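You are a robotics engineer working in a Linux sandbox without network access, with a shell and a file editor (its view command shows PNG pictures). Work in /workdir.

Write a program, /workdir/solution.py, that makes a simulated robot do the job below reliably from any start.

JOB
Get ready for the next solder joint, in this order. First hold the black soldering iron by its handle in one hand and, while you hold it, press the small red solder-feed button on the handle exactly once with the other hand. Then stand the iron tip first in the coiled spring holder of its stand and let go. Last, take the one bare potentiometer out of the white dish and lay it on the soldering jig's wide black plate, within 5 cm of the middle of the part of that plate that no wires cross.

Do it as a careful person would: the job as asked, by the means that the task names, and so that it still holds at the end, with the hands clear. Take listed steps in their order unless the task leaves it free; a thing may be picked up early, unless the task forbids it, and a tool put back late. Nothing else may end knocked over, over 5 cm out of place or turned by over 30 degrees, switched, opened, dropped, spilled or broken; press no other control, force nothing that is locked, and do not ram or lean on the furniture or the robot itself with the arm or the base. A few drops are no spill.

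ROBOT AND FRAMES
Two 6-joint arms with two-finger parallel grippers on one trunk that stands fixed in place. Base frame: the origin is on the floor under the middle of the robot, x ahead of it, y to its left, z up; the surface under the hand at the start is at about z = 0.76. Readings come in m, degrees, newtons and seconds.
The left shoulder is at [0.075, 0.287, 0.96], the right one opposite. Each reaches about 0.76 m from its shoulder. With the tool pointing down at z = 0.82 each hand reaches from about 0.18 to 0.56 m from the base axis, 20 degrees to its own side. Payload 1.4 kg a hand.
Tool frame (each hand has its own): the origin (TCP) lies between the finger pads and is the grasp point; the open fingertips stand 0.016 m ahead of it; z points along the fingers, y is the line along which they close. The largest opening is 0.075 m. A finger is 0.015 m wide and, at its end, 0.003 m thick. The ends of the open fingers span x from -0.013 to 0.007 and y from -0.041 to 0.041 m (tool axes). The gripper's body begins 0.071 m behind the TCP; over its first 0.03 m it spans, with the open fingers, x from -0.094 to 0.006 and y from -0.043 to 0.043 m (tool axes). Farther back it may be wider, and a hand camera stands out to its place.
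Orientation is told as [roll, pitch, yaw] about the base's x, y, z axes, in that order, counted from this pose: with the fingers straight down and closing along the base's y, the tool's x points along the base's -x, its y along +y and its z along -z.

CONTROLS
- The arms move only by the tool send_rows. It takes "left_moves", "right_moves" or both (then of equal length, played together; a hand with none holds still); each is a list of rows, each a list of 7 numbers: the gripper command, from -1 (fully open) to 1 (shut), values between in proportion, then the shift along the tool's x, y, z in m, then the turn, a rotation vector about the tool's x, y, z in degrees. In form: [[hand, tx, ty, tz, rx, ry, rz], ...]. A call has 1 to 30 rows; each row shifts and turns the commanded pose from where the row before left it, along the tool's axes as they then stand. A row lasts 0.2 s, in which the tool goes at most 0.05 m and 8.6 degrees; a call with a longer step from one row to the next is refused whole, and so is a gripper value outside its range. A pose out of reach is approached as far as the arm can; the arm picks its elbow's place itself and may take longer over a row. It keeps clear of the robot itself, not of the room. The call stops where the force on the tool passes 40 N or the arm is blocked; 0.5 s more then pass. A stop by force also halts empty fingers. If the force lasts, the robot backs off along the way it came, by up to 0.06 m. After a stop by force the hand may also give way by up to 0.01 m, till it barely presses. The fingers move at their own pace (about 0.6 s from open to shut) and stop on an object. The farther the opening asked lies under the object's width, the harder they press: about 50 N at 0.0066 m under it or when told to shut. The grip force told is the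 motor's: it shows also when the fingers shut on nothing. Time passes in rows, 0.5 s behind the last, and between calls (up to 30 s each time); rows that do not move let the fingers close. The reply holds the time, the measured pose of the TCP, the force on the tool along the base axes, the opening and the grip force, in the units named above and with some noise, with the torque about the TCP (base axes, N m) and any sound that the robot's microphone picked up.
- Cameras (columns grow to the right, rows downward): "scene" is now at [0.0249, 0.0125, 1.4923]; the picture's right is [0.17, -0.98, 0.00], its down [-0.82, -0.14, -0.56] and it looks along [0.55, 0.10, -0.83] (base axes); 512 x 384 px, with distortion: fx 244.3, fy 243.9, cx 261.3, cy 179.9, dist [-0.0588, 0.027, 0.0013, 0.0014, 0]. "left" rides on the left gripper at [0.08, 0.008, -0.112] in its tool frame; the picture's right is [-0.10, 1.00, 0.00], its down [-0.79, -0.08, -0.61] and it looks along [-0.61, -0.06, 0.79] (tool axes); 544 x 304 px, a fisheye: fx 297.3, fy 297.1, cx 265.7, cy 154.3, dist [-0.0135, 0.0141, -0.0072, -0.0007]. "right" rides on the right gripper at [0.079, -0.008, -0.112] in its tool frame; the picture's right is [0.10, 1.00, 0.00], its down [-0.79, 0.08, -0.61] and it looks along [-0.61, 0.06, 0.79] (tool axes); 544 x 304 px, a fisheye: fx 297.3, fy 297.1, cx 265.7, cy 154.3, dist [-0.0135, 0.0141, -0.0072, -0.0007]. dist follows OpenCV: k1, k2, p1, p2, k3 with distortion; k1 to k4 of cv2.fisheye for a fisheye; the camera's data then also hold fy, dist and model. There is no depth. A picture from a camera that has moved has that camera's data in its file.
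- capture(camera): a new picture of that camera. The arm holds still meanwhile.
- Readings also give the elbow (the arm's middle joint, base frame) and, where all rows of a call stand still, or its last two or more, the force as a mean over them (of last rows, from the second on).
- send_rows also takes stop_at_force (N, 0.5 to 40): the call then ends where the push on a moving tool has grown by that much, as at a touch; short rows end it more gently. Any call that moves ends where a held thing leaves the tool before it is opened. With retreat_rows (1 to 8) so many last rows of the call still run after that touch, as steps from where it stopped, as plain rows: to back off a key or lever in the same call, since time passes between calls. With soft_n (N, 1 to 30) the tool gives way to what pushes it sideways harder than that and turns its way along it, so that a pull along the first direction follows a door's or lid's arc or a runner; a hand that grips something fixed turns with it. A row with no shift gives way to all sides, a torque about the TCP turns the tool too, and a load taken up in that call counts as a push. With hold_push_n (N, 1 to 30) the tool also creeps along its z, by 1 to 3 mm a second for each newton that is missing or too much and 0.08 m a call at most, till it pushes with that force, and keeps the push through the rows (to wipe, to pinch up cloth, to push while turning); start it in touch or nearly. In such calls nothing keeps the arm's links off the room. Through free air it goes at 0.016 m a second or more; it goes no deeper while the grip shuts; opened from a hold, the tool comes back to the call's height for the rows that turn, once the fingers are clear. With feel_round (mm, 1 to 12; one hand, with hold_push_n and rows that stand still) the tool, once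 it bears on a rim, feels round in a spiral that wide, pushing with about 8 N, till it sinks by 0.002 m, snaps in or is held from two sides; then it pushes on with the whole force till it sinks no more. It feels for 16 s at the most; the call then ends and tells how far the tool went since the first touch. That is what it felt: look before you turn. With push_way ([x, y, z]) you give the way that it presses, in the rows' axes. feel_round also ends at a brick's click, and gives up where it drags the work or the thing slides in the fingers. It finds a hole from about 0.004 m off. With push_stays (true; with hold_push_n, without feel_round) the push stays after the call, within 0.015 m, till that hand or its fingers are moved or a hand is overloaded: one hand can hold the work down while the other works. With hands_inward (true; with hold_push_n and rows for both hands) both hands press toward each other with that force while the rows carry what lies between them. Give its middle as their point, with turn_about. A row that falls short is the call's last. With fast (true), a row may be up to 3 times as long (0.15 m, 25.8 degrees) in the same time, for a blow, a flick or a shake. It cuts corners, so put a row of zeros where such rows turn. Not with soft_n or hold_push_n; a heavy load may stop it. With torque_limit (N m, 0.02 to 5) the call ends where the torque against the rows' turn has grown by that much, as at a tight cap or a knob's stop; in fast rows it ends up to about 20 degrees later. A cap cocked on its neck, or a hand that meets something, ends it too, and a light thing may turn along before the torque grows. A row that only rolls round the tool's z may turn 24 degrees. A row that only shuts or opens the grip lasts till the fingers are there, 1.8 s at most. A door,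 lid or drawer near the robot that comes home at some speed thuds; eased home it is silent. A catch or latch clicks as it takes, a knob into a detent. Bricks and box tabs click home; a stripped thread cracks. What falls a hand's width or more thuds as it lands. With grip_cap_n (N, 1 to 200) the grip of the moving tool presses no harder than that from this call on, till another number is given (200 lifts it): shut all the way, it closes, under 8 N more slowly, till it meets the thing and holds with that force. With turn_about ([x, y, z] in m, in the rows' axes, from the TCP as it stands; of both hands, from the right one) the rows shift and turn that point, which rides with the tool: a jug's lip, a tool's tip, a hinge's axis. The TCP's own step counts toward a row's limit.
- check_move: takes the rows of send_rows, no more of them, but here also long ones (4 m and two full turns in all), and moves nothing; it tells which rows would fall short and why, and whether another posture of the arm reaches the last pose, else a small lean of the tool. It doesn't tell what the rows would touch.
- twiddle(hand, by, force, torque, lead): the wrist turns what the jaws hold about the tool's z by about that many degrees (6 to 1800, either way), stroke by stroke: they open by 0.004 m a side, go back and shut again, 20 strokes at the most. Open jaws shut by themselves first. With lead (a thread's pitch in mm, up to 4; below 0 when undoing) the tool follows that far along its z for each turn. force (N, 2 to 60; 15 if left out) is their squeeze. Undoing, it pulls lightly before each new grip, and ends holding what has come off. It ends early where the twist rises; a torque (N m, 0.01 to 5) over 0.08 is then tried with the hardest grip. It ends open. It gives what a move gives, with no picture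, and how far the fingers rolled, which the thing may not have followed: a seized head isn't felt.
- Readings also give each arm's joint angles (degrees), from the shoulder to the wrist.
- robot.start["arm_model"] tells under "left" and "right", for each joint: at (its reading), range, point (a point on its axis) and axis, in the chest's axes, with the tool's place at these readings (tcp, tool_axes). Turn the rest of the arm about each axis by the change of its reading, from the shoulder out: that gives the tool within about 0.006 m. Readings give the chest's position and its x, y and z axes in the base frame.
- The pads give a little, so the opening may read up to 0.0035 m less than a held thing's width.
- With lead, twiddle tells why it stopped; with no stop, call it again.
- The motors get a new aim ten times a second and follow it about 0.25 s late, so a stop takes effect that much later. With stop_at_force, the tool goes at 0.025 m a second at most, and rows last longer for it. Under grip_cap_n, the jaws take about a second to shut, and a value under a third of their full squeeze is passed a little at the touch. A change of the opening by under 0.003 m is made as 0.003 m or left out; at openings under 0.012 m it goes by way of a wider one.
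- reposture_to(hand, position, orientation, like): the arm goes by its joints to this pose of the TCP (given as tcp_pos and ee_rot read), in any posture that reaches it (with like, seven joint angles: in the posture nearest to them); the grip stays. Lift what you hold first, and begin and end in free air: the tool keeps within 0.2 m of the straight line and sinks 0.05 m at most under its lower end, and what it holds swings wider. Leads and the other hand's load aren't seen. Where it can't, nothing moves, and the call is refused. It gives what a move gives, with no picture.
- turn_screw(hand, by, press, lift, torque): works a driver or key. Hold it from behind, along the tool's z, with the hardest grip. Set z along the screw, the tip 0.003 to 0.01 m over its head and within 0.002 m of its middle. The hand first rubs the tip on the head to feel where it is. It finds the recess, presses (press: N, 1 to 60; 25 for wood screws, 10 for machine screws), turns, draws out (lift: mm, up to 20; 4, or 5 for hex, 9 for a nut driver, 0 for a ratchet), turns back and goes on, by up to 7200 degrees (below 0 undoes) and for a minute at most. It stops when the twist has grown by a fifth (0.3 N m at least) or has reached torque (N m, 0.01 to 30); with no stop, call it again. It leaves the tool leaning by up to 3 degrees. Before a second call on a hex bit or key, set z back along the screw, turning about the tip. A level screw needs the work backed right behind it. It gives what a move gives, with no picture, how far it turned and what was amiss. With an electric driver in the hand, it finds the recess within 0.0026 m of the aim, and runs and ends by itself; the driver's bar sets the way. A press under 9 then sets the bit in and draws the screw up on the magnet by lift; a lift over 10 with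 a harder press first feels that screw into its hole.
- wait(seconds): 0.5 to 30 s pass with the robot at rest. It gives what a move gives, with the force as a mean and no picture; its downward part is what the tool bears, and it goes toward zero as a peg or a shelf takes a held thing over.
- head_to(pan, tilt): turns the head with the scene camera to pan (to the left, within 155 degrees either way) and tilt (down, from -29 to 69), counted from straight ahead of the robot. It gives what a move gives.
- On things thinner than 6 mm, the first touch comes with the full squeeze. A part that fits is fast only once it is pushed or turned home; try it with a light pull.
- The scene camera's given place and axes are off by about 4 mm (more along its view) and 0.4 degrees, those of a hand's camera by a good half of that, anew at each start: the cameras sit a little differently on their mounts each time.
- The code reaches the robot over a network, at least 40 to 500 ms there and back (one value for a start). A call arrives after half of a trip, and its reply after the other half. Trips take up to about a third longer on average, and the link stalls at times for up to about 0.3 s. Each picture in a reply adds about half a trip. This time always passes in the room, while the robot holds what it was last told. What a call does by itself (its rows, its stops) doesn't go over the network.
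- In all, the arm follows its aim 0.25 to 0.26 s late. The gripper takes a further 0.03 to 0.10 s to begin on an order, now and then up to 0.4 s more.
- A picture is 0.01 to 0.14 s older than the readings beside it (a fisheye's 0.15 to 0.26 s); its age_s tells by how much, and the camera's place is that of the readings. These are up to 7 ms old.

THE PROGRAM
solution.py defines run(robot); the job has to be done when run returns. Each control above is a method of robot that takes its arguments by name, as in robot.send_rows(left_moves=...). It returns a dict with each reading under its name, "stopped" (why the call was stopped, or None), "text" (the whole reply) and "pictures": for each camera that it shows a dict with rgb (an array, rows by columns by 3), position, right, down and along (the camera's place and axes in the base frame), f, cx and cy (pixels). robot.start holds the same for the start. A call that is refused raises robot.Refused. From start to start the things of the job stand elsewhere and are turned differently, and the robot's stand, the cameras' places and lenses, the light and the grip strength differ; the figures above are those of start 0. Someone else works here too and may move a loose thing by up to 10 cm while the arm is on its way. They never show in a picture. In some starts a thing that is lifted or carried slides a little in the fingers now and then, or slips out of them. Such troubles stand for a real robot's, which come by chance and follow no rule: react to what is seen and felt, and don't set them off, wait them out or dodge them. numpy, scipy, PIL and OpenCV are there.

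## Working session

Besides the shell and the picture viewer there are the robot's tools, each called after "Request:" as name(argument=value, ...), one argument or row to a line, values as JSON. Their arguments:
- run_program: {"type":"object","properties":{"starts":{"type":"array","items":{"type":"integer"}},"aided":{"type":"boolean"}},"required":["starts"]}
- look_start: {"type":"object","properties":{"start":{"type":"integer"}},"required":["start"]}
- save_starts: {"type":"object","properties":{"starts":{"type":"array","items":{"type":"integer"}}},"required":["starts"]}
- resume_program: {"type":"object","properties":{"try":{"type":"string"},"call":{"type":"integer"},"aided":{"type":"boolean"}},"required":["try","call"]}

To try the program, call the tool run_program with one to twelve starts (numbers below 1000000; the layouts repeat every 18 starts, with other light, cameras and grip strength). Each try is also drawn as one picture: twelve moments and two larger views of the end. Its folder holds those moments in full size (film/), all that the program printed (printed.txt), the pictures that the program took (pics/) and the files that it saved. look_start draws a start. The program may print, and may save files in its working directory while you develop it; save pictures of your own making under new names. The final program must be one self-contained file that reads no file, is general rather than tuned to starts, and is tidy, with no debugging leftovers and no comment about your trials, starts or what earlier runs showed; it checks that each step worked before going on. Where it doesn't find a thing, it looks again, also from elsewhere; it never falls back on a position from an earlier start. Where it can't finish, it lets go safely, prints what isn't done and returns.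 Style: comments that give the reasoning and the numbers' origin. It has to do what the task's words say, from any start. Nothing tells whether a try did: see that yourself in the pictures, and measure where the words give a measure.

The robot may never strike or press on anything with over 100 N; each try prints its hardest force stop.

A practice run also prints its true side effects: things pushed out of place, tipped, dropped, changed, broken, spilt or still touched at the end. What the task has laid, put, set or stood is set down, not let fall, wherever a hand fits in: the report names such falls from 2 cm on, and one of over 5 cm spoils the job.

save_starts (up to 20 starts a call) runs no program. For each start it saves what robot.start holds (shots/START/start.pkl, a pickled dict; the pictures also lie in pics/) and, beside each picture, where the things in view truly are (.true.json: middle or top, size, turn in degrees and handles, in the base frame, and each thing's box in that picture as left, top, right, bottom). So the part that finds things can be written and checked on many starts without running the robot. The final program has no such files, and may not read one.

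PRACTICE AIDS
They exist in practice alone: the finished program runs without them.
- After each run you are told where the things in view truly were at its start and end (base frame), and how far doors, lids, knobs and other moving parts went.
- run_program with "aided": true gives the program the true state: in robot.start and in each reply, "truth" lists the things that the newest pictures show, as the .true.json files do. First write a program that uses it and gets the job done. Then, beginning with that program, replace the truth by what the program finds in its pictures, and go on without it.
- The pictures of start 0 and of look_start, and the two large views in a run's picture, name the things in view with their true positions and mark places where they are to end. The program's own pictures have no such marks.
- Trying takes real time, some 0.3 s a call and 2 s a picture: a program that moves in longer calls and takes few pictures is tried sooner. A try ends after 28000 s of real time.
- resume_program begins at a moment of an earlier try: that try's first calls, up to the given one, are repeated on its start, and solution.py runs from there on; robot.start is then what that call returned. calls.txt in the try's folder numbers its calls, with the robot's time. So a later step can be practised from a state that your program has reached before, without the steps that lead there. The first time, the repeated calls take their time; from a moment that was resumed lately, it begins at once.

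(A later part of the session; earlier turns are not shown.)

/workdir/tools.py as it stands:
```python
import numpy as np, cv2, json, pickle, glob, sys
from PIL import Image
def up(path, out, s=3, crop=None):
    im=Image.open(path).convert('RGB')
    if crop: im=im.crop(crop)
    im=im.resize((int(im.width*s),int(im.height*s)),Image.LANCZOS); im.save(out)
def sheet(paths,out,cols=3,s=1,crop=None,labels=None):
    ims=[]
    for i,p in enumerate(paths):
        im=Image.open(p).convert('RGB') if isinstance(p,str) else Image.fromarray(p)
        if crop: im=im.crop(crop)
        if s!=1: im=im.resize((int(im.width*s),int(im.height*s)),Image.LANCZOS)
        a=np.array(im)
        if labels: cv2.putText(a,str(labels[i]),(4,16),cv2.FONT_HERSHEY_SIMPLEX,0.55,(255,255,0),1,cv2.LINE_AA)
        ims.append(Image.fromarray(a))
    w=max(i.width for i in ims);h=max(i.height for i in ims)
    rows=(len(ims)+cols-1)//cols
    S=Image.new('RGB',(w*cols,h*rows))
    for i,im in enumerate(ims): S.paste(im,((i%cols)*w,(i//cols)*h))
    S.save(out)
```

```bash
cd /workdir; ls -R runs | head -40; head -c 6500 runs/002_start0/printed.txt | cut -c1-330; cat runs/002_start0/calls.txt | head -8
```

```text
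runs:
002_start0

runs/002_start0:
calls.txt
film
film.png
pics
printed.txt
solution.py

runs/002_start0/film:
00_0s.png
01_6s.png
02_6s.png
03_11s.png
04_17s.png
05_17s.png
06_22s.png
07_22s.png
08_28s.png
09_33s.png
10_33s.png
11_38s.png

runs/002_start0/pics:
000_left.json
000_left.png
000_right.json
000_right.png
000_scene.json
000_scene.png
040_left.json
040_left.png
041_right.json
041_right.png
/workdir/runs/002_start0 ['.link', 'solution.py', 'printed.txt', 'pics'] True 2
['Refused', 'start']
clock: 1.1
left_tcp_pos: [0.2559, 0.1003, 1.0248]
left_ee_rot: [0.0, -0.4, 0.0]
left_wrist_force: [0.9, 0.7, -0.2]
left_mean force: [0.1, 0.24, 0.13]
left_torque: [-0.01, -0.02, 0.01]
left_finger_gap: 0.075
left_grasp_force: 0.1
left_joint angles: [40.0, 9.3, 0.0, 84.2, 86.2, 90.3, 40.0]
left_elbow: [0.108, 0.2599, 1.2211]
right_tcp_pos: [0.3031, -0.1411, 0.9676]
right_ee_rot: [0.6, -0.3, 0.0]
right_wrist_force: [-0.3, 0.4, 0.0]
right_mean force: [-0.08, -0.28, -0.15]
right_torque: [0.0, -0.01, -0.06]
right_finger_gap: 0.075
right_grasp_force: 0.0
right_joint angles: [28.8, 11.8, 0.0, 94.3, 73.4, 89.6, 28.8]
right_elbow: [0.1251, -0.264, 1.2181]
right joints allow a turn about the tool's z of: [90.0, -150.0]
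chest position: [0.0, -0.0, 0.9601]
chest axes: [[1.0, 0.0, 0.0], [0.0, 1.0, 0.0], [0.0, 0.0, 1.0]]
head pan, tilt: [10.0, 56.2]
{'stopped': None, 'clock': 1.1, 'left_tcp_pos': [0.2559, 0.1003, 1.0248], 'left_ee_rot': [0.0, -0.4, 0.0], 'left_wrist_force': [0.9, 0.7, -0.2], 'left_mean force': [0.1, 0.24, 0.13], 'left_torque': [-0.01, -0.02, 0.01], 'left_finger_gap': 0.075, 'left_grasp_force': 0.1, 'left_joint angles': [40.0, 9.3, 0.0, 84.2, 86.2, 90.3, 40.
2.2 [0.3019, -0.1423, 0.9856] [0.4, 0.1, 0.0] [-2.5, -1.6, -3.0]
3.3 [0.3021, -0.1421, 1.0065] [0.5, -0.2, 0.0] [-1.2, -1.2, -1.6]
4.4 [0.3022, -0.1425, 1.0286] [0.9, -0.8, 0.0] [-4.1, -2.8, -3.4]
5.5 [0.3025, -0.142, 1.0285] [0.9, -0.9, 0.1] [-2.1, -1.8, -0.4]
6.6 [0.303, -0.1414, 1.0273] [0.9, -0.9, 0.1] [0.1, -0.6, 2.5]
7.9 [0.302, -0.1419, 1.025] [0.7, -0.6, 0.1] [2.2, -0.4, 3.0]
9.0 [0.3025, -0.1423, 1.023] [0.7, -0.5, 0.0] [0.8, 0.5, 1.8]
10.1 [0.3025, -0.1425, 1.02] [0.6, -0.4, 0.0] [-3.0, -1.6, -1.7]
11.2 [0.303, -0.1413, 1.0189] [0.7, -0.6, 0.1] [1.0, 0.1, 2.0]
12.2 [0.3027, -0.1406, 1.0189] [0.7, -0.6, 0.1] [0.5, -0.4, 0.7]
13.3 [0.3023, -0.1396, 1.0179] [0.7, -0.5, 0.2] [0.9, -1.4, 2.4]
14.4 [0.3014, -0.1379, 1.0175] [0.6, -0.3, 0.2] [-1.5, -1.1, 0.5]
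15.5 [0.3004, -0.1359, 1.0164] [0.5, -0.1, 0.1] [-2.0, -2.8, -1.7]
16.7 [0.3014, -0.1338, 1.0164] [0.5, -0.2, 0.1] [-2.5, -2.0, -1.5]
17.8 [0.3003, -0.132, 1.0165] [0.5, -0.2, 0.2] [-3.4, -2.4, -2.1]
18.9 [0.3011, -0.1325, 1.0165] [0.6, -0.2, 0.1] [-1.3, -0.6, -1.1]
20.0 [0.3014, -0.133, 1.0166] [0.6, -0.2, 0.0] [1.1, 0.3, 1.6]
21.1 [0.3017, -0.1337, 1.0165] [0.6, -0.2, 0.0] [0.5, 2.0, 0.6]
22.2 [0.3021, -0.1364, 1.0156] [0.5, 0.0, -0.1] [-0.8, 2.5, 1.6]
23.4 [0.3022, -0.1381, 1.0153] [0.4, 0.1, -0.1] [2.2, 2.1, 1.3]
24.4 [0.3028, -0.14, 1.0139] [0.3, 0.3, -0.1] [2.5, 2.4, 0.7]
25.5 [0.301, -0.1404, 1.0143] [0.3, 0.3, -0.1] [4.6, 2.4, 1.2]
26.7 [0.299, -0.1409, 1.0138] [0.2, 0.3, 0.0] [4.3, 2.8, 0.0]
27.8 [0.2977, -0.1414, 1.0142] [0.3, 0.3, 0.1] [3.5, 2.3, 2.4]
28.9 [0.2956, -0.1418, 1.0141] [0.3, 0.3, 0.1] [3.7, 0.6, 1.4]
30.0 [0.2933, -0.1421, 1.0142] [0.3, 0.3, 0.1] [6.2, 1.7, 2.8]
31.1 [0.2925, -0.1424, 1.0138] [0.3, 0.3, 0.2] [3.5, 0.4, 2.1]
clock: 33.0
left_tcp_pos: [0.2558, 0.1002, 1.0249]
left_ee_rot: [0.0, -0.4, 0.0]
left_wrist_force: [0.1, 0.5, -1.1]
left_mean force: [-0.01, 0.27, -0.04]
left_torque: [0.05, -0.02, 0.0]
left_finger_gap: 0.075
left_grasp_force: 0.1
left_joint angles: [40.0, 9.3, 0.0, 84.2, 86.2, 90.3, 40.0]
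left_elbow: [0.108, 0.2599, 1.2211]
right_tcp_pos: [0.2924, -0.1424, 1.0138]
right_ee_rot: [0.3, 0.3, 0.2]
right_wrist_force: [3.1, 0.6, 1.1]
right_mean force: [3.61, 1.24, 1.5]
right_torque: [-0.01, 0.04, 0.06]
right_finger_gap: 0.075
right_grasp_force: 0.1
right_joint angles: [29.5, 10.7, 0.0, 85.3, 84.2, 89.6, 29.4]
right_elbow: [0.1199, -0.2659, 1.219]
chest position: [0.0, -0.0, 0.9601]
chest axes: [[1.0, 0.0, 0.0], [0.0, 1.0, 0.0], [0.0, 0.0, 1.0]]
head pan, tilt: [10.0, 56.2]
right hand would fall short: row 1 (row 1: joint 4 at its end (1 is at the shoulder); short by 0.431 m and 0.0 degrees; no clear posture reaches the last pose from here)
{'stopped': None, 'right hand would fall short': 'row 1 (row 1: joint 4 at its end (1 is at the shoulder); short by 0.431 m and 0.0 degrees; no clear posture reaches the last pose from here)'} []
every row is in reach
{'stopped': None, 'every row is in reach': ''} []
clock: 35.2
left_tcp_pos: [0.2558, 0.1002, 1.0249]
left_ee_rot: [0.0, -0.4, 0.0]
left_wrist_force: [0.4, -0.5, 0.3]
left_torque: [0.0, 0.0, -0.02]
left_finger_gap: 0.075
left_grasp_force: 0.0
left_joint angles: [40.0, 9.3, 0.0, 84.2, 86.2, 90.3, 40.0]
left_elbow: [0.108, 0.2599, 1.2211]
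right_tcp_pos: [0.2923, -0.1424, 1.0138]
right_ee_rot: [0.3, 0.3, 0.2]
right_wrist_force: [3.4, 0.2, 1.8]
right_torque: [-0.01, -0.01, 0.02]
right_finger_gap: 0.075
right_grasp_force: 0.1
right_joint angles: [29.6, 10.7, 0.0, 85.3, 84.2, 89.6, 29.4]
right_elbow: [0.1199, -0.2659, 1.219]
chest position: [0.0, -0.0, 0.9601]
chest axes: [[1.0, 0.0, 0.0], [0.0, 1.0, 0.0], [0.0, 0.0, 1.0]]
head pan, tilt: [0.1, 55.0]
{'stopped': None, 'clock': 35.2, 'left_tcp_pos': [0.2558, 0.1002, 1.0249], 'left_ee_rot': [0.0, -0.4, 0.0], 'left_wrist_force': [0.4, -0.5, 0.3], 'left_torque': [0.0, 0.0, -0.02], 'left_finger_gap': 0.075, 'left_grasp_force': 0.0, 'left_joint angles': [40.0, 9.3, 0.0, 84.2, 86.2, 90.3, 40.0], 'left_elbow': [0.108, 0.2599, 1.2211
clock: 36.8
left_tcp_pos: [0.2559, 0.1002, 1.0249]
left_ee_rot: [0.0, -0.4, 0.0]
left_wrist_force: [-0.1, -0.9, 0.2]
left_mean force: [-0.03, -0.04, -0.01]
left_torque: [-0.0
1 1.1 s send_rows
2 2.2 s send_rows
3 3.3 s send_rows
4 4.4 s send_rows
5 5.5 s send_rows
6 6.6 s send_rows
7 7.9 s send_rows
8 9.0 s send_rows
```

```bash
cd /workdir; cat > lib.py <<'E'
import numpy as np, cv2, pickle, json
from scipy.spatial.transform import Rotation as Rot
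from scipy.optimize import least_squares
R0=np.diag([-1.,1.,-1.])
def rv(v): return Rot.from_rotvec(np.asarray(v,float)).as_matrix()
def unit(v): v=np.asarray(v,float); return v/np.linalg.norm(v,axis=-1,keepdims=True)
def rpy2R(rpy): return Rot.from_euler('xyz',rpy,degrees=True).as_matrix()@R0
def R2rpy(R): return Rot.from_matrix(R@R0).as_euler('xyz',degrees=True)
def ang(Ra,Rb): return np.degrees(Rot.from_matrix(Ra.T@Rb).magnitude())
IDX=[0,1,3,4,5,6]
class Kin:
    def __init__(s,start,side):
        m=start['arm_model'][side]; c=np.array(start['chest position'])
        s.at=np.array(m['at'])[IDX]; s.range=np.array(m['range'])[IDX]
        s.pt=np.array(m['point'])[IDX]+c; s.ax=unit(np.array(m['axis'])[IDX])
        s.tcp=np.array(m['tcp'])+c; s.R=Rot.from_matrix(np.array(m['tool_axes']).T).as_matrix()
    def chain(s,q):
        R=np.eye(3); t=np.zeros(3); P=[];A=[]
        for i in range(6):
            P.append(R@s.pt[i]+t); A.append(R@s.ax[i])
            Ri=cv2.Rodrigues(s.ax[i]*np.radians(q[i]-s.at[i]))[0]
            t=t+R@(s.pt[i]-Ri@s.pt[i]); R=R@Ri
        return R@s.tcp+t,R@s.R,np.array(P),np.array(A)
    def fk(s,q): return s.chain(q)[:2]
    def ik(s,p,R,q0,margin=0,iters=60):
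        q=np.array(q0,float)
        for i in range(iters):
            pp,RR,P,A=s.chain(q)
            e=np.r_[p-pp,0.2*cv2.Rodrigues(R@RR.T)[0].ravel()]
            if np.linalg.norm(e)<1e-4: break
            J=np.r_[np.cross(A,pp-P).T,0.2*A.T]
            d=np.linalg.solve(J.T@J+1e-4*np.eye(6),J.T@e)
            d*=min(1,0.3/np.abs(d).max())
            q=np.clip(q+np.degrees(d),s.range[:,0]+margin,s.range[:,1]-margin)
        return q,np.linalg.norm(e)
class Cam:
    def __init__(s,d):
        s.rgb=d.get('rgb'); s.p=np.array(d['position'],float)
        s.R=Rot.from_matrix(np.array([d['right'],d['down'],d['along']],float).T).as_matrix()
        s.K=np.array([[d['f'],0,d['cx']],[0,d['fy'],d['cy']],[0,0,1.]]); s.D=np.array(d['dist'],float); s.fish=d['model']=='fisheye'
    def project(s,X):
        X=np.asarray(X,float); c=(X-s.p)@s.R
        x,y,z=c[...,0],c[...,1],c[...,2]
        if s.fish:
            r=np.hypot(x,y)+1e-12; th=np.arctan2(r,z); t2=th*th; k=s.D
            g=th*(1+t2*(k[0]+t2*(k[1]+t2*(k[2]+t2*k[3]))))/r
            u,v=x*g,y*g
        else:
            z=np.maximum(z,1e-6); a,b=x/z,y/z; r2=a*a+b*b; k1,k2,p1,p2,k3=s.D
            g=1+r2*(k1+r2*(k2+r2*k3))
            u=a*g+2*p1*a*b+p2*(r2+2*a*a); v=b*g+p1*(r2+2*b*b)+2*p2*a*b
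        return np.stack([s.K[0,0]*u+s.K[0,2],s.K[1,1]*v+s.K[1,2]],-1)
    def ray(s,uv):
        uv=np.asarray(uv,float); sh=uv.shape[:-1]; q=uv.reshape(-1,1,2)
        if s.fish:
            m=(q[:,0]-s.K[:2,2])/[s.K[0,0],s.K[1,1]]; rd=np.linalg.norm(m,axis=1)+1e-12; th=rd.copy(); k=s.D
            for i in range(8):
                t2=th*th; th=rd/(1+t2*(k[0]+t2*(k[1]+t2*(k[2]+t2*k[3]))))
            d=np.c_[m*(np.sin(th)/rd)[:,None],np.cos(th)]
        else:
            m=cv2.undistortPoints(q,s.K,s.D)[:,0]; d=unit(np.c_[m,np.ones(len(m))])
        return (d@s.R.T).reshape(*sh,3)
    def onplane(s,uv,z):
        d=s.ray(uv); return s.p+d*((z-s.p[2])/d[...,2])[...,None]
    def ortho(s,x0,x1,y0,y1,z,res):
        xs=np.arange(x1,x0,-res); ys=np.arange(y1,y0,-res)
        X,Y=np.meshgrid(xs,ys,indexing='ij')
        uv=s.project(np.stack([X,Y,np.full_like(X,z)],-1)).astype(np.float32)
        return cv2.remap(s.rgb,uv[...,0],uv[...,1],cv2.INTER_CUBIC)
def loadcam(path):
    d=json.load(open(path[:-4]+'.json')); d['rgb']=cv2.imread(path)[...,::-1].copy(); return Cam(d)
def start(n): return pickle.load(open(f'/workdir/shots/{n}/start.pkl','rb'))
E
cat > tmp/reach.py <<'E'
import sys; sys.path.insert(0,'/workdir')
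from lib import *
np.set_printoptions(precision=3,suppress=True,linewidth=150)
s=start(0); K=Kin(s,'right')
s1=start(5); q=np.array(s1['right_joint angles'])[IDX]; print(K.fk(q)[0],R2rpy(K.fk(q)[1]),s1['right_tcp_pos'],s1['right_ee_rot'])
s1=start(1); q=np.array(s1['right_joint angles'])[IDX]; print(K.fk(q)[0],R2rpy(K.fk(q)[1]),s1['right_tcp_pos'],s1['right_ee_rot'])
def best(K,p,R):
    b=None
    for q0 in ([20,20,90,60,90,0],[20,60,60,0,90,0],[20,60,100,-60,90,0],[20,20,90,60,90,100],[20,20,90,60,90,-100]):
        q,e=K.ik(p,R,q0)
        if b is None or e<b[1]-1e-3: b=(q,e)
    return b
def frame(t,n,al,sx):
    al=np.radians(al)
    z=np.cos(al)*t-np.sin(al)*n; x=sx*(np.sin(al)*t+np.cos(al)*n)
    return np.array([x,np.cross(z,x),z]).T
for sx in (1,-1):
  for al in (90,70,60):
    print('sx',sx,'al',al)
    for (x,y,yaw) in [(0.236,-0.289,96),(0.291,-0.32,62),(0.458,-0.293,105),(0.416,-0.236,111),(0.362,-0.306,112),(0.304,-0.208,105)]:
        t=np.array([np.cos(np.radians(yaw)),np.sin(np.radians(yaw)),0])
        q,e=best(K,np.array([x,y,0.775]),frame(t,np.array([0,0,1.]),al,sx)); print('  grasp',x,y,yaw,q.round(0),round(e,3))
    for (x,y) in [(0.464,-0.216),(0.664,-0.166),(0.514,-0.066)]:
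      for z in (0.94,1.04):
        out=[]
        for az in range(-180,180,20):
            n=-np.array([np.cos(np.radians(az)),np.sin(np.radians(az)),0])
            q,e=best(K,np.array([x,y,z]),frame(np.array([0,0,-1.]),n,al,sx))
            if e<0.001: out.append((az,q.round(0).astype(int).tolist()))
        print('  ins',x,y,z,[o[0] for o in out], out[len(out)//2] if out else '')
E
python3 tmp/reach.py
```

```text
[ 0.342 -0.194  0.967] [0.313 0.315 0.005] [0.3421, -0.194, 0.9669] [0.3, 0.3, 0.0]
[ 0.31  -0.368  0.991] [-0.036  0.732  0.505] [0.31, -0.3676, 0.9909] [0.0, 0.7, 0.4]
sx 1 al 90
  grasp 0.236 -0.289 96 [-10.   5. 155.  21.  90.  74.] 0.0
  grasp 0.291 -0.32 62 [-16.  11. 147.  22.  90. 102.] 0.0
  grasp 0.458 -0.293 105 [-5. 43. 94. 43. 90. 70.] 0.0
  grasp 0.416 -0.236 111 [  4.  36. 106.  37.  90.  73.] 0.0
  grasp 0.362 -0.306 112 [ -8.  28. 121.  31.  90.  60.] 0.0
  grasp 0.304 -0.208 105 [ 11.  18. 137.  25.  90.  86.] 0.0
  ins 0.464 -0.216 0.94 [-40, -20, 0, 20, 40, 60] (20, [6, 13, 158, -81, 76, 0])
  ins 0.464 -0.216 1.04 [-40, -20, 0, 20, 40, 60] (20, [6, -13, 149, -46, 76, 0])
  ins 0.664 -0.166 0.94 [-60, -40, -20, 0, 20, 40, 60, 80] (20, [10, 42, 105, -57, 80, 0])
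  ins 0.664 -0.166 1.04 [-60, -40, -20, 0, 20, 40, 60, 80] (20, [10, 30, 99, -38, 80, 0])
  ins 0.514 -0.066 0.94 [-40, -20, 0, 20, 40, 60, 80] (20, [31, 26, 135, -71, 101, 0])
  ins 0.514 -0.066 1.04 [-40, -20, 0, 20, 40, 60, 80] (20, [31, 9, 128, -47, 101, 0])
sx 1 al 70
  grasp 0.236 -0.289 96 [-25.  18. 148.  25.  73.  57.] 0.0
  grasp 0.291 -0.32 62 [-30.  17. 149.  15.  70.  88.] 0.0
  grasp 0.458 -0.293 105 [-12.  52.  83.  54.  72.  62.] 0.0
  grasp 0.416 -0.236 111 [-4. 45. 97. 46. 72. 64.] 0.0
  grasp 0.362 -0.306 112 [-16.  39. 109.  45.  74.  50.] 0.0
  grasp 0.304 -0.208 105 [ -1.  26. 134.  26.  71.  73.] 0.0
  ins 0.464 -0.216 0.94 [-60, -40, -20, 0, 20, 40, 60, 80] (20, [7, -2, 145, -33, 78, -4])
  ins 0.464 -0.216 1.04 [-60, -40, -20, 0, 20, 40, 60, 80] (20, [7, -14, 129, -5, 78, -4])
  ins 0.664 -0.166 0.94 [-40, -20, 0, 20, 40, 60] (20, [10, 37, 91, -18, 81, -3])
  ins 0.664 -0.166 1.04 [-20, 0, 20, 40, 60] (20, [10, 32, 77, 2, 81, -3])
  ins 0.514 -0.066 0.94 [-40, -20, 0, 20, 40, 60, 80, 100] (40, [22, 18, 122, -29, 74, -6])
  ins 0.514 -0.066 1.04 [-40, -20, 0, 20, 40, 60, 80] (20, [30, 8, 109, -7, 99, 3])
sx 1 al 60
  grasp 0.236 -0.289 96 [-30.  26. 143.  30.  66.  50.] 0.0
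  grasp 0.291 -0.32 62 [-36.  23. 148.  14.  60.  81.] 0.0
  grasp 0.458 -0.293 105 [-14.  59.  75.  62.  64.  57.] 0.0
  grasp 0.416 -0.236 111 [-7. 51. 92. 53. 64. 58.] 0.0
  grasp 0.362 -0.306 112 [-19.  47. 101.  53.  68.  45.] 0.0
  grasp 0.304 -0.208 105 [ -5.  32. 130.  29.  62.  67.] 0.0
  ins 0.464 -0.216 0.94 [-60, -40, -20, 0, 20, 40, 60, 80] (20, [8, -2, 136, -13, 80, -6])
  ins 0.464 -0.216 1.04 [-60, -40, -20, 0, 20, 40, 60, 80] (20, [8, -9, 118, 12, 80, -6])
  ins 0.664 -0.166 0.94 [-40, -20, 0, 20, 40, 60] (20, [11, 40, 78, 2, 82, -5])
  ins 0.664 -0.166 1.04 [-20, 0, 20, 40] (20, [11, 38, 58, 24, 82, -5])
  ins 0.514 -0.066 0.94 [-40, -20, 0, 20, 40, 60, 80, 100] (40, [23, 18, 112, -9, 76, -9])
  ins 0.514 -0.066 1.04 [-20, 0, 20, 40, 60, 80] (40, [23, 13, 95, 13, 76, -9])
sx -1 al 90
  grasp 0.236 -0.289 96 [ 18.   4. 156.  21.  90. -78.] 0.0
  grasp 0.291 -0.32 62 [  4.  17. 139.  25.  90. -58.] 0.0
  grasp 0.458 -0.293 105 [  7.  39. 101.  40.  90. -98.] 0.0
  grasp 0.416 -0.236 111 [ 17.  33. 111.  35.  90. -94.] 0.0
  grasp 0.362 -0.306 112 [   7.   22.  130.   28.   90. -105.] 0.0
  grasp 0.304 -0.208 105 [ 30.  19. 135.  26.  90. -75.] 0.0
  ins 0.464 -0.216 0.94 [] 
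  ins 0.464 -0.216 1.04 [] 
  ins 0.664 -0.166 0.94 [] 
  ins 0.664 -0.166 1.04 [] 
  ins 0.514 -0.066 0.94 [] 
  ins 0.514 -0.066 1.04 [] 
sx -1 al 70
  grasp 0.236 -0.289 96 [ -1.   3. 155.  25.  70. -98.] 0.0
  grasp 0.291 -0.32 62 [ -9.  10. 147.  17.  71. -69.] 0.0
  grasp 0.458 -0.293 105 [  -1.   42.   94.   49.   71. -107.] 0.0
  grasp 0.416 -0.236 111 [   8.   35.  107.   43.   71. -104.] 0.0
  grasp 0.362 -0.306 112 [  -4.   27.  121.   41.   72. -117.] 0.0
  grasp 0.304 -0.208 105 [ 17.  17. 137.  26.  70. -88.] 0.0
  ins 0.464 -0.216 0.94 [-60, 80] (80, [-13, 38, 99, 50, 20, 82])
  ins 0.464 -0.216 1.04 [-60, 80] (80, [-13, 29, 89, 70, 20, 82])
  ins 0.664 -0.166 0.94 [] 
  ins 0.664 -0.166 1.04 [] 
  ins 0.514 -0.066 0.94 [-40, 100] (100, [8, 61, 56, 69, 20, 83])
  ins 0.514 -0.066 1.04 [-40] (-40, [47, 46, 62, 64, 160, -99])
sx -1 al 60
  grasp 0.236 -0.289 96 [ -11.    7.  152.   30.   61. -109.] 0.0
  grasp 0.291 -0.32 62 [-16.  10. 149.  15.  61. -76.] 0.0
  grasp 0.458 -0.293 105 [  -5.   46.   89.   56.   62. -113.] 0.0
  grasp 0.416 -0.236 111 [   3.   39.  102.   49.   62. -110.] 0.0
  grasp 0.362 -0.306 112 [  -8.   32.  115.   49.   64. -118.] 0.022
  grasp 0.304 -0.208 105 [ 11.  19. 136.  28.  60. -95.] 0.0
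  ins 0.464 -0.216 0.94 [-60, 80] (80, [-12, 34, 99, 51, 30, 86])
  ins 0.464 -0.216 1.04 [-60, 80] (80, [-12, 27, 86, 71, 30, 86])
  ins 0.664 -0.166 0.94 [] 
  ins 0.664 -0.166 1.04 [] 
  ins 0.514 -0.066 0.94 [-40, 100] (100, [8, 58, 56, 70, 30, 87])
  ins 0.514 -0.066 1.04 [-40] (-40, [46, 47, 53, 74, 150, -98])
```

```bash
cd /workdir
cat > mot.py <<'E'
from lib import *
np.set_printoptions(precision=4,suppress=True,linewidth=170)
UP=np.array([0,0,1.])
def hdir(deg): return np.array([np.cos(np.radians(deg)),np.sin(np.radians(deg)),0])
def frame(t,n,al):
    al=np.radians(al); z=np.cos(al)*t-np.sin(al)*n; x=np.sin(al)*t+np.cos(al)*n
    return np.array([x,np.cross(z,x),z]).T
class Bot:
    def __init__(s,robot):
        s.robot=robot; s.r=robot.start; s.grip={h:1-2*min(1,s.r[h+'_finger_gap']/0.075) if s.r[h+'_grasp_force']<5 else 1 for h in('left','right')}; s.n=0; s.log=[]
    def pose(s,h): return np.array(s.r[h+'_tcp_pos']),rpy2R(s.r[h+'_ee_rot'])
    def rows(s,h,p,R,n,p0=None,R0_=None):
        if p0 is None: p0,R0_=s.pose(h)
        w=Rot.from_matrix(R0_.T@R).as_rotvec()/n; d=(p-p0)/n; out=[]; Rk=R0_
        for k in range(n):
            out.append([s.grip[h],*(Rk.T@d),*np.degrees(w)]); Rk=Rk@rv(w)
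        return [[float(v) for v in r] for r in out]
    def send(s,**kw):
        s.r=s.robot.send_rows(**kw)
        if s.r['stopped']: print('  STOP',s.r['stopped'])
        return s.r
    def move(s,step=0.035,turn=7,fix=0,tol=0.003,kw={},**goals):
        for it in range(fix+1):
            n=1; err=0
            for h,(p,R) in goals.items():
                p0,Ra=s.pose(h); n=max(n,int(np.ceil(max(np.linalg.norm(p-p0)/step,ang(Ra,R)/turn)))); err=max(err,np.linalg.norm(p-p0))
            if it and err<tol: break
            rows={h+'_moves':s.rows(h,np.array(p,float),R,n) for h,(p,R) in goals.items()}
            for i in range(0,n,30):
                s.send(**{k:v[i:i+30] for k,v in rows.items()},**kw)
                if s.r['stopped']: return False
        return True
    def setgrip(s,h,g,n=1,**kw):
        s.grip[h]=g; return s.send(**{h+'_moves':[[g,0,0,0,0,0,0]]*n},**kw)
    def shot(s,c,tag=''):
        r=s.robot.capture(camera=c); s.truth=r.get('truth'); d=r['pictures'][c]
        s.log.append(dict(tag=tag,cam=c,pic=d,read={k:v for k,v in s.r.items() if k not in('pictures','arm_model','truth','text')},truth=s.truth))
        pickle.dump(s.log,open('log.pkl','wb'))
        return Cam(d)
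    def show(s,h,tag=''):
        r=s.r; print(tag,h,r['clock'],r[h+'_tcp_pos'],r[h+'_ee_rot'],'F',r[h+'_wrist_force'],'gap',r[h+'_finger_gap'],r[h+'_grasp_force'],'q',r[h+'_joint angles'])
def thing(truth,name):
    if isinstance(truth,dict): truth=truth.get('things',truth)
    for t in truth:
        if t['name']==name: return t
CAMP={'left':np.array([0.08,0.008,-0.112]),'right':np.array([0.079,-0.008,-0.112])}
def lookpose(h,target,dist,az,tilt):
    """tool leaning 'tilt' toward azimuth az, camera axis on target"""
    R=rv(UP*np.radians(az))@rpy2R([0,-tilt,0])
    d=R@unit([-0.68,0.0,0.73])
    c=np.array(target)-dist*d
    return c-R@CAMP[h],R
E
cat > solution.py <<'E'
import sys; sys.path.insert(0,'/workdir')
from mot import *
def run(robot):
    b=Bot(robot); T=robot.start['truth']; print(type(T), str(T)[:300])
    iron=thing(T,'soldering iron'); hold=np.array(thing(T,'spring holder')['top']); pot=np.array(thing(T,'jig-held potentiometer')['centre'])
    b.move(left=([0.22,0.50,1.0],rpy2R([0,0,30])),right=([0.22,-0.52,1.0],rpy2R([0,0,-60])))
    b.show('left'); b.show('right')
    b.r=robot.head_to(pan=0,tilt=55); b.shot('scene','clear')
    t=hdir(iron['yaw']); g=np.array(iron['handles'][0]); R=frame(t,UP,70)
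    for hgt,sh in ((0.2,0.12),(0.12,0.08),(0.07,0.05),(0.04,0.0)):
        b.move(right=(g+UP*hgt+t*sh,R),fix=1); b.show('right'); b.shot('right',f'iron{hgt}')
    b.shot('scene','over iron')
    b.move(right=(g+UP*0.2,R))
    for az,tilt,dist in ((10,-20,0.25),(40,0,0.23),(-20,0,0.23)):
        b.move(right=lookpose('right',hold+[0,0,0.08],dist,az,tilt),fix=1); b.show('right'); b.shot('right',f'coil{az}')
    b.move(right=([0.22,-0.52,1.0],rpy2R([0,0,-60])))
    for az,tilt,dist in ((-45,0,0.23),(-80,20,0.2),(-20,20,0.2)):
        b.move(left=lookpose('left',hold+[0,0,0.08],dist,az,tilt),fix=1); b.show('left'); b.shot('left',f'coil{az}')
    b.shot('scene','left at coil')
    b.move(left=lookpose('left',pot,0.3,0,0),fix=1); b.show('left'); b.shot('left','pot')
    for hgt in (0.1,0.05):
        b.move(left=(pot+UP*hgt,rpy2R([0,-15,0])),fix=1); b.show('left'); b.shot('left','pot')
    b.setgrip('left',1);  b.shot('left','pot')
E
```

```text
(no output)
```

Request:
run_program(
  starts=[0],
  aided=true,
)

```text
start 0: the program ran to its end; ended at 58 s after 46 calls; force stops 0; side effects: none; picture: runs/003_start0/film.png
truly, at the start (base frame, m): soldering iron middle [0.353, -0.209, 0.771], turned 106.0 degrees; solder feed button middle [0.356, -0.208, 0.782], slid to -0.0 (shut 0.0, open 0.002); spring holder top [0.564, -0.116, 0.777], turned -90.0 degrees; jig-held potentiometer middle [0.52, 0.286, 0.773], turned -90.0 degrees; black jig plate top [0.38, 0.095, 0.779], turned -95.0 degrees; short paper sheet middle [0.387, -0.158, 0.76], its own corners [[0.311, -0.076, 0.76], [0.297, -0.216, 0.761], [0.461, -0.234, 0.76], [0.479, -0.106, 0.76]], 100% lying open; pen cap middle [0.457, -0.152, 0.763], turned 94.0 degrees; lower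 paper sheet middle [0.428, -0.045, 0.76], its own corners [[0.326, 0.062, 0.76], [0.305, -0.128, 0.761], [0.53, -0.154, 0.76], [0.55, 0.039, 0.76]], 100% lying open; potentiometer shaft middle [0.344, 0.036, 0.77], turned to 150.0 degrees (shut 0.0, open 300.0); jig-held potentiometer middle [0.345, 0.048, 0.772], turned -95.0 degrees; potentiometer shaft middle [0.36, 0.034, 0.77], turned to 150.0 degrees (shut 0.0, open 300.0); potentiometer shaft middle [0.375, 0.033, 0.77], turned to 150.0 degrees (shut 0.0, open 300.0); packing tape roll middle [0.513, -0.224, 0.797], turned -90.0 degrees; jig-held potentiometer middle [0.361, 0.046, 0.772], turned -95.0 degrees; potentiometer shaft middle [0.391, 0.031, 0.77], turned to 150.0 degrees (shut 0.0, open 300.0); jig-held potentiometer middle [0.376, 0.045, 0.772], turned -95.0 degrees
truly, at the end (base frame, m): soldering iron middle [0.353, -0.209, 0.771], turned 106.0 degrees; solder feed button middle [0.356, -0.208, 0.782], slid to -0.0 (shut 0.0, open 0.002); spring holder top [0.564, -0.116, 0.777], turned -90.0 degrees; jig-held potentiometer middle [0.52, 0.286, 0.773], turned -90.0 degrees; black jig plate top [0.38, 0.095, 0.779], turned -95.0 degrees; potentiometer shaft middle [0.52, 0.274, 0.768], turned to 150.0 degrees (shut 0.0, open 300.0); weighing dish middle [0.52, 0.309, 0.77], turned -90.0 degrees; red wire end middle [0.453, 0.266, 0.762], turned to -0.0 degrees (shut 0.0, open 40.0); yellow wire end middle [0.45, 0.265, 0.762], turned to 0.0 degrees (shut 0.0, open 40.0); wire lead middle [0.449, 0.271, 0.762], turned -65.0 degrees; red wire end middle [0.441, 0.274, 0.766], turned to -0.0 degrees (shut 0.0, open 40.0); red wire end middle [0.444, 0.269, 0.762], turned to 0.0 degrees (shut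 0.0, open 40.0); yellow wire end middle [0.44, 0.273, 0.764], turned to -0.0 degrees (shut 0.0, open 40.0); yellow wire end middle [0.441, 0.269, 0.761], turned to 0.0 degrees (shut 0.0, open 40.0); wire lead middle [0.438, 0.278, 0.765], turned -71.0 degrees; wire lead middle [0.44, 0.275, 0.762], turned -73.0 degrees
truly, parts that move: solder feed button slides from 0 (shut) to 2 (open) mm: -0 at the start, -0 to -0 on the way, -0 at the end; potentiometer shaft turns from 0 (shut) to 300 (open) degrees: 150 at the start, 150 to 150 on the way, 150 at the end; potentiometer shaft turns from 0 (shut) to 300 (open) degrees: 150 at the start, 150 to 150 on the way, 150 at the end; potentiometer shaft turns from 0 (shut) to 300 (open) degrees: 150 at the start, 150 to 150 on the way, 150 at the end; potentiometer shaft turns from 0 (shut) to 300 (open) degrees: 150 at the start, 150 to 150 on the way, 150 at the end; lead plug turns from 0 (shut) to 100 (open) degrees: -0 at the start, -0 to -0 on the way, -0 at the end; lead plug turns from 0 (shut) to 100 (open) degrees: -0 at the start, -0 to -0 on the way, -0 at the end; lead wire turns from 0 (shut) to 100 (open) degrees: 0 at the start, 0 to 0 on the way, 0 at the end
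<class 'list'> [{'name': 'soldering iron', 'centre': [0.353, -0.209, 0.771], 'size': [0.227, 0.029, 0.021], 'yaw': 106.0, 'tilt': 0, 'foot_top_z': [0.76, 0.782], 'handles': [[0.367, -0.247, 0.771]]}, {'name': 'solder feed button', 'centre': [0.356, -0.208, 0.782], 'handles': [[0.356, -0.208, 0.784]], 'moves': 'sli
 left 3.2 [0.2172, 0.4981, 0.9998] [0.2, 0.0, 30.0] F [-3.1, -4.2, -2.2] gap 0.075 0.0 q [-48.3, 4.8, 0.0, 95.1, 80.0, 90.2, -18.4]
 right 3.2 [0.219, -0.5193, 0.9998] [-0.2, -0.5, -59.9] F [-2.8, 6.1, -3.6] gap 0.075 0.0 q [-54.7, 8.9, 0.0, 90.3, 80.3, 90.3, 5.2]
 right 9.7 [0.3352, -0.1315, 0.9729] [0.2, 20.4, -74.2] F [-2.1, -2.0, -1.6] gap 0.075 0.0 q [13.6, 8.9, 0.0, 102.5, 69.2, 69.6, 87.7]
 right 12.8 [0.3434, -0.1694, 0.8888] [-0.4, 20.0, -74.0] F [-4.1, -0.2, 0.9] gap 0.075 0.0 q [6.7, 15.8, 0.0, 113.8, 54.2, 70.4, 80.0]
 right 15.8 [0.3535, -0.2, 0.8409] [0.2, 20.1, -74.0] F [-1.1, 1.7, 2.3] gap 0.075 0.0 q [0.9, 22.8, 0.0, 116.8, 45.6, 70.6, 74.1]
 right 17.6 [0.3646, -0.2468, 0.8102] [-0.3, 19.9, -74.3] F [-4.3, 0.6, 1.1] gap 0.075 0.0 q [-7.0, 30.2, 0.0, 113.9, 44.1, 71.8, 65.9]
 right 23.4 [0.4113, -0.2147, 0.9637] [2.4, 18.2, -51.6] F [-0.7, 0.2, 0.0] gap 0.075 0.0 q [1.1, 32.9, 0.0, 71.1, 85.3, 74.1, 51.8]
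 right 26.7 [0.4232, -0.2054, 0.9519] [5.1, 14.9, -38.0] F [-1.3, 0.0, -0.5] gap 0.075 0.1 q [4.1, 37.3, 0.0, 65.5, 84.9, 76.2, 41.9]
 right 29.9 [0.4658, -0.1276, 0.9235] [4.3, 4.7, -26.5] F [-9.1, -2.4, -3.6] gap 0.075 0.2 q [16.7, 49.8, 0.0, 47.4, 83.2, 83.6, 43.4]
 left 39.3 [0.4342, 0.0773, 0.9369] [-0.2, -1.6, -25.4] F [-7.4, 4.1, -3.0] gap 0.075 0.0 q [30.2, 51.2, 0.0, 40.4, 86.7, 89.9, 4.8]
 left 42.7 [0.4713, 0.0334, 0.9099] [-1.8, -9.4, -43.3] F [-1.1, 0.6, -2.0] gap 0.075 0.0 q [32.7, 62.2, 0.0, 25.1, 83.7, 86.5, -10.5]
 left 45.6 [0.4714, 0.0093, 0.8918] [-1.6, -10.2, -39.8] F [0.0, 0.4, -2.7] gap 0.075 0.0 q [34.9, 68.3, 0.0, 17.3, 84.3, 87.6, -4.9]
 left 50.3 [0.3956, 0.2793, 0.8861] [0.3, -0.8, 0.1] F [-1.4, 0.2, 1.4] gap 0.075 0.1 q [3.3, 25.8, 0.0, 94.2, 59.2, 90.4, 3.3]
 left 52.6 [0.518, 0.2849, 0.8726] [-0.3, -14.8, 0.4] F [-11.0, -0.7, -1.1] gap 0.075 0.1 q [1.8, 40.4, 0.0, 73.7, 51.2, 90.3, 2.1]
 left 55.6 [0.5191, 0.286, 0.82] [-0.1, -14.8, 0.0] F [4.3, 0.0, 0.9] gap 0.075 0.1 q [1.7, 44.0, 0.0, 79.8, 41.4, 90.4, 1.6]
```

```bash
cd /workdir; cat >> tools.py <<'E'
def runsheet(run,out,idx=None,cols=3,s=1,crop=None):
    L=pickle.load(open(glob.glob(f'/workdir/runs/{run:03d}_*')[0]+'/log.pkl','rb'))
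    if idx is None: idx=range(len(L))
    sheet([L[i]['pic']['rgb'] for i in idx],out,cols,s,crop,[f"{i} {L[i]['cam']} {L[i]['tag']}" for i in idx])
def runlog(run): return pickle.load(open(glob.glob(f'/workdir/runs/{run:03d}_*')[0]+'/log.pkl','rb'))
E
python3 -c "
from tools import *
runsheet(3,'tmp/a.png',[1,2,3,4,6,7,8,9,10,11,13,14,15,16],3)
runsheet(3,'tmp/b.png',[0,5],2,2,(60,60,480,290))
"
```

```text
(no output)
```

View /workdir/tmp/a.png

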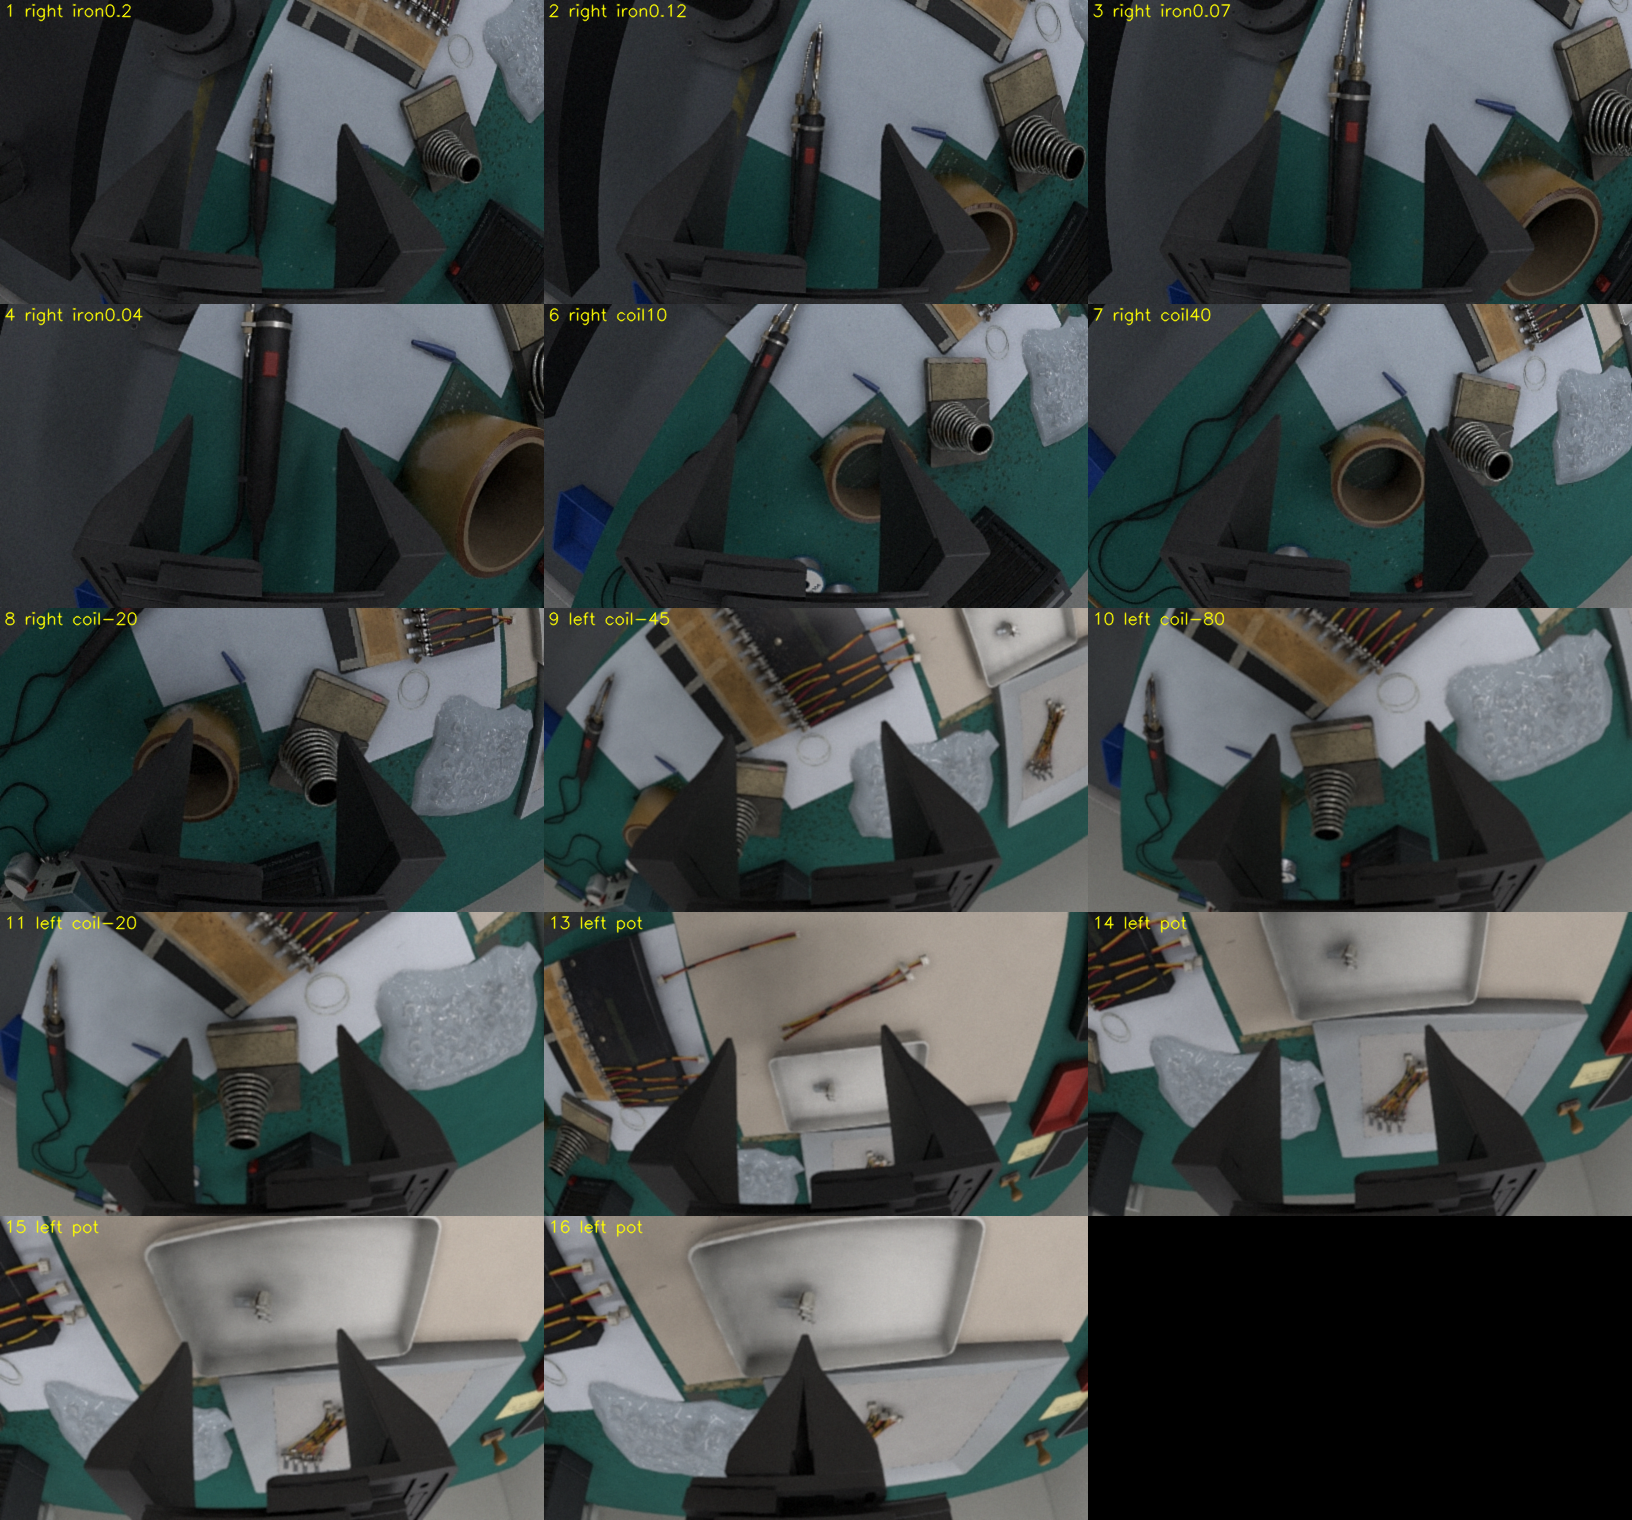

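View /workdir/tmp/b.png

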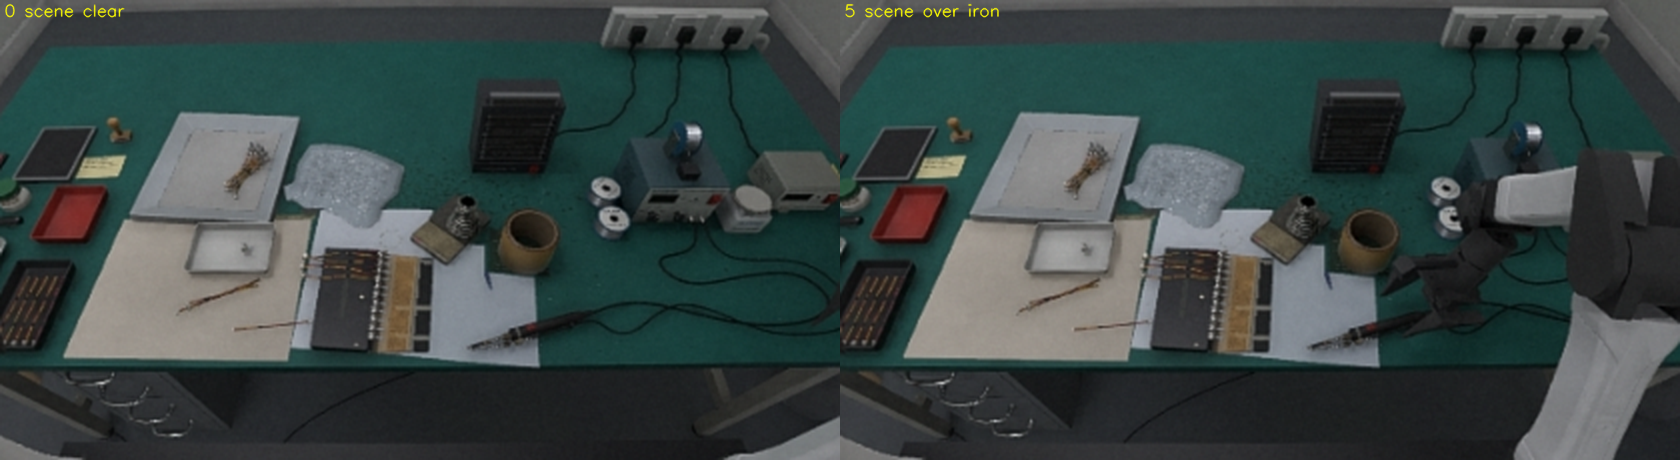

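```bash
cd /workdir; cat > tmp/sfm.py <<'E'
import sys; sys.path.insert(0,'/workdir')
from mot import *; from tools import *
from scipy.sparse import lil_matrix
HOLD0=np.array([0.564,-0.116,0.777])
def holder(n): return np.array(thing(json.load(open(f'/workdir/shots/{n%18}/pics/000_scene.true.json')),'spring holder')['top'])
X0,X1,Y0,Y1,RES=0.27,0.85,-0.45,0.6,0.0008
sift=cv2.SIFT_create(contrastThreshold=0.015)
def fingermask(c,side):
    m=np.full(c.rgb.shape[:2],255,np.uint8)
    if side!='scene':
        cv2.fillPoly(m,[np.array([[55,304],[60,230],[175,100],[205,110],[210,240],[325,240],[330,100],[355,100],[470,230],[470,304]])],0)
    return m
def feats(c,side,res=RES):
    out=[]
    o=c.ortho(X0,X1,Y0,Y1,0.765,res); rgb=c.rgb
    c.rgb=cv2.erode(fingermask(c,side),np.ones((5,5)),borderValue=0); m=c.ortho(X0,X1,Y0,Y1,0.765,res); c.rgb=rgb
    g=cv2.cvtColor(o,cv2.COLOR_RGB2GRAY); g=(255*(g/255.)**0.6).astype(np.uint8)
    k,d=sift.detectAndCompute(g,cv2.erode((m>250).astype(np.uint8),np.ones((9,9))))
    xy=np.array([[X1-p.pt[1]*res,Y1-p.pt[0]*res,0.765] for p in k]); 
    return xy,c.project(xy),d
if __name__=='__main__':
    cams=[];sides=[]
    for e in runlog(3):
        cams.append(Cam(e['pic'])); sides.append(e['cam'])
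    for n in range(18):
        s=start(n)
        for k in('left','right','scene'):
            c=Cam(s['pictures'][k]); c.p=c.p+HOLD0-holder(n); cams.append(c); sides.append(k)
    F=[feats(c,s) for c,s in zip(cams,sides)]
    print([len(f[0]) for f in F])
    bf=cv2.BFMatcher(); M={}
    for i in range(len(cams)):
        for j in range(i):
            mm=bf.knnMatch(F[i][2],F[j][2],k=2)
            g=np.array([(a.queryIdx,a.trainIdx) for a,b in mm if a.distance<0.75*b.distance and np.linalg.norm(F[i][0][a.queryIdx]-F[j][0][a.trainIdx])<0.09])
            if len(g)<10: continue
            H,inl=cv2.findHomography(F[i][0][g[:,0],:2],F[j][0][g[:,1],:2],cv2.RANSAC,0.006)
            if H is None or inl.sum()<10: continue
            M[i,j]=g[inl.ravel()>0]
    print(len(M))
    pickle.dump((cams,sides,F,M),open('/workdir/tmp/sfm1.pkl','wb'))
E
time python3 tmp/sfm.py
```

```text
[1055, 1484, 1101, 846, 417, 1105, 1274, 1414, 1654, 756, 779, 710, 1021, 506, 385, 256, 258, 468, 1313, 1100, 521, 1777, 1331, 569, 1033, 1374, 554, 971, 1286, 1220, 902, 1358, 219, 1030, 1378, 536, 1422, 1144, 1005, 593, 1083, 1157, 1422, 1441, 578, 1428, 1068, 1578, 1927, 618, 991, 1038, 1220, 963, 951, 1988, 949, 2110, 1413, 670, 461, 1301, 768, 1344, 1741, 549, 423, 1324, 1400, 1500, 1828]
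1675
real	1m21.248s
user	1m25.481s
sys	0m7.520s
```

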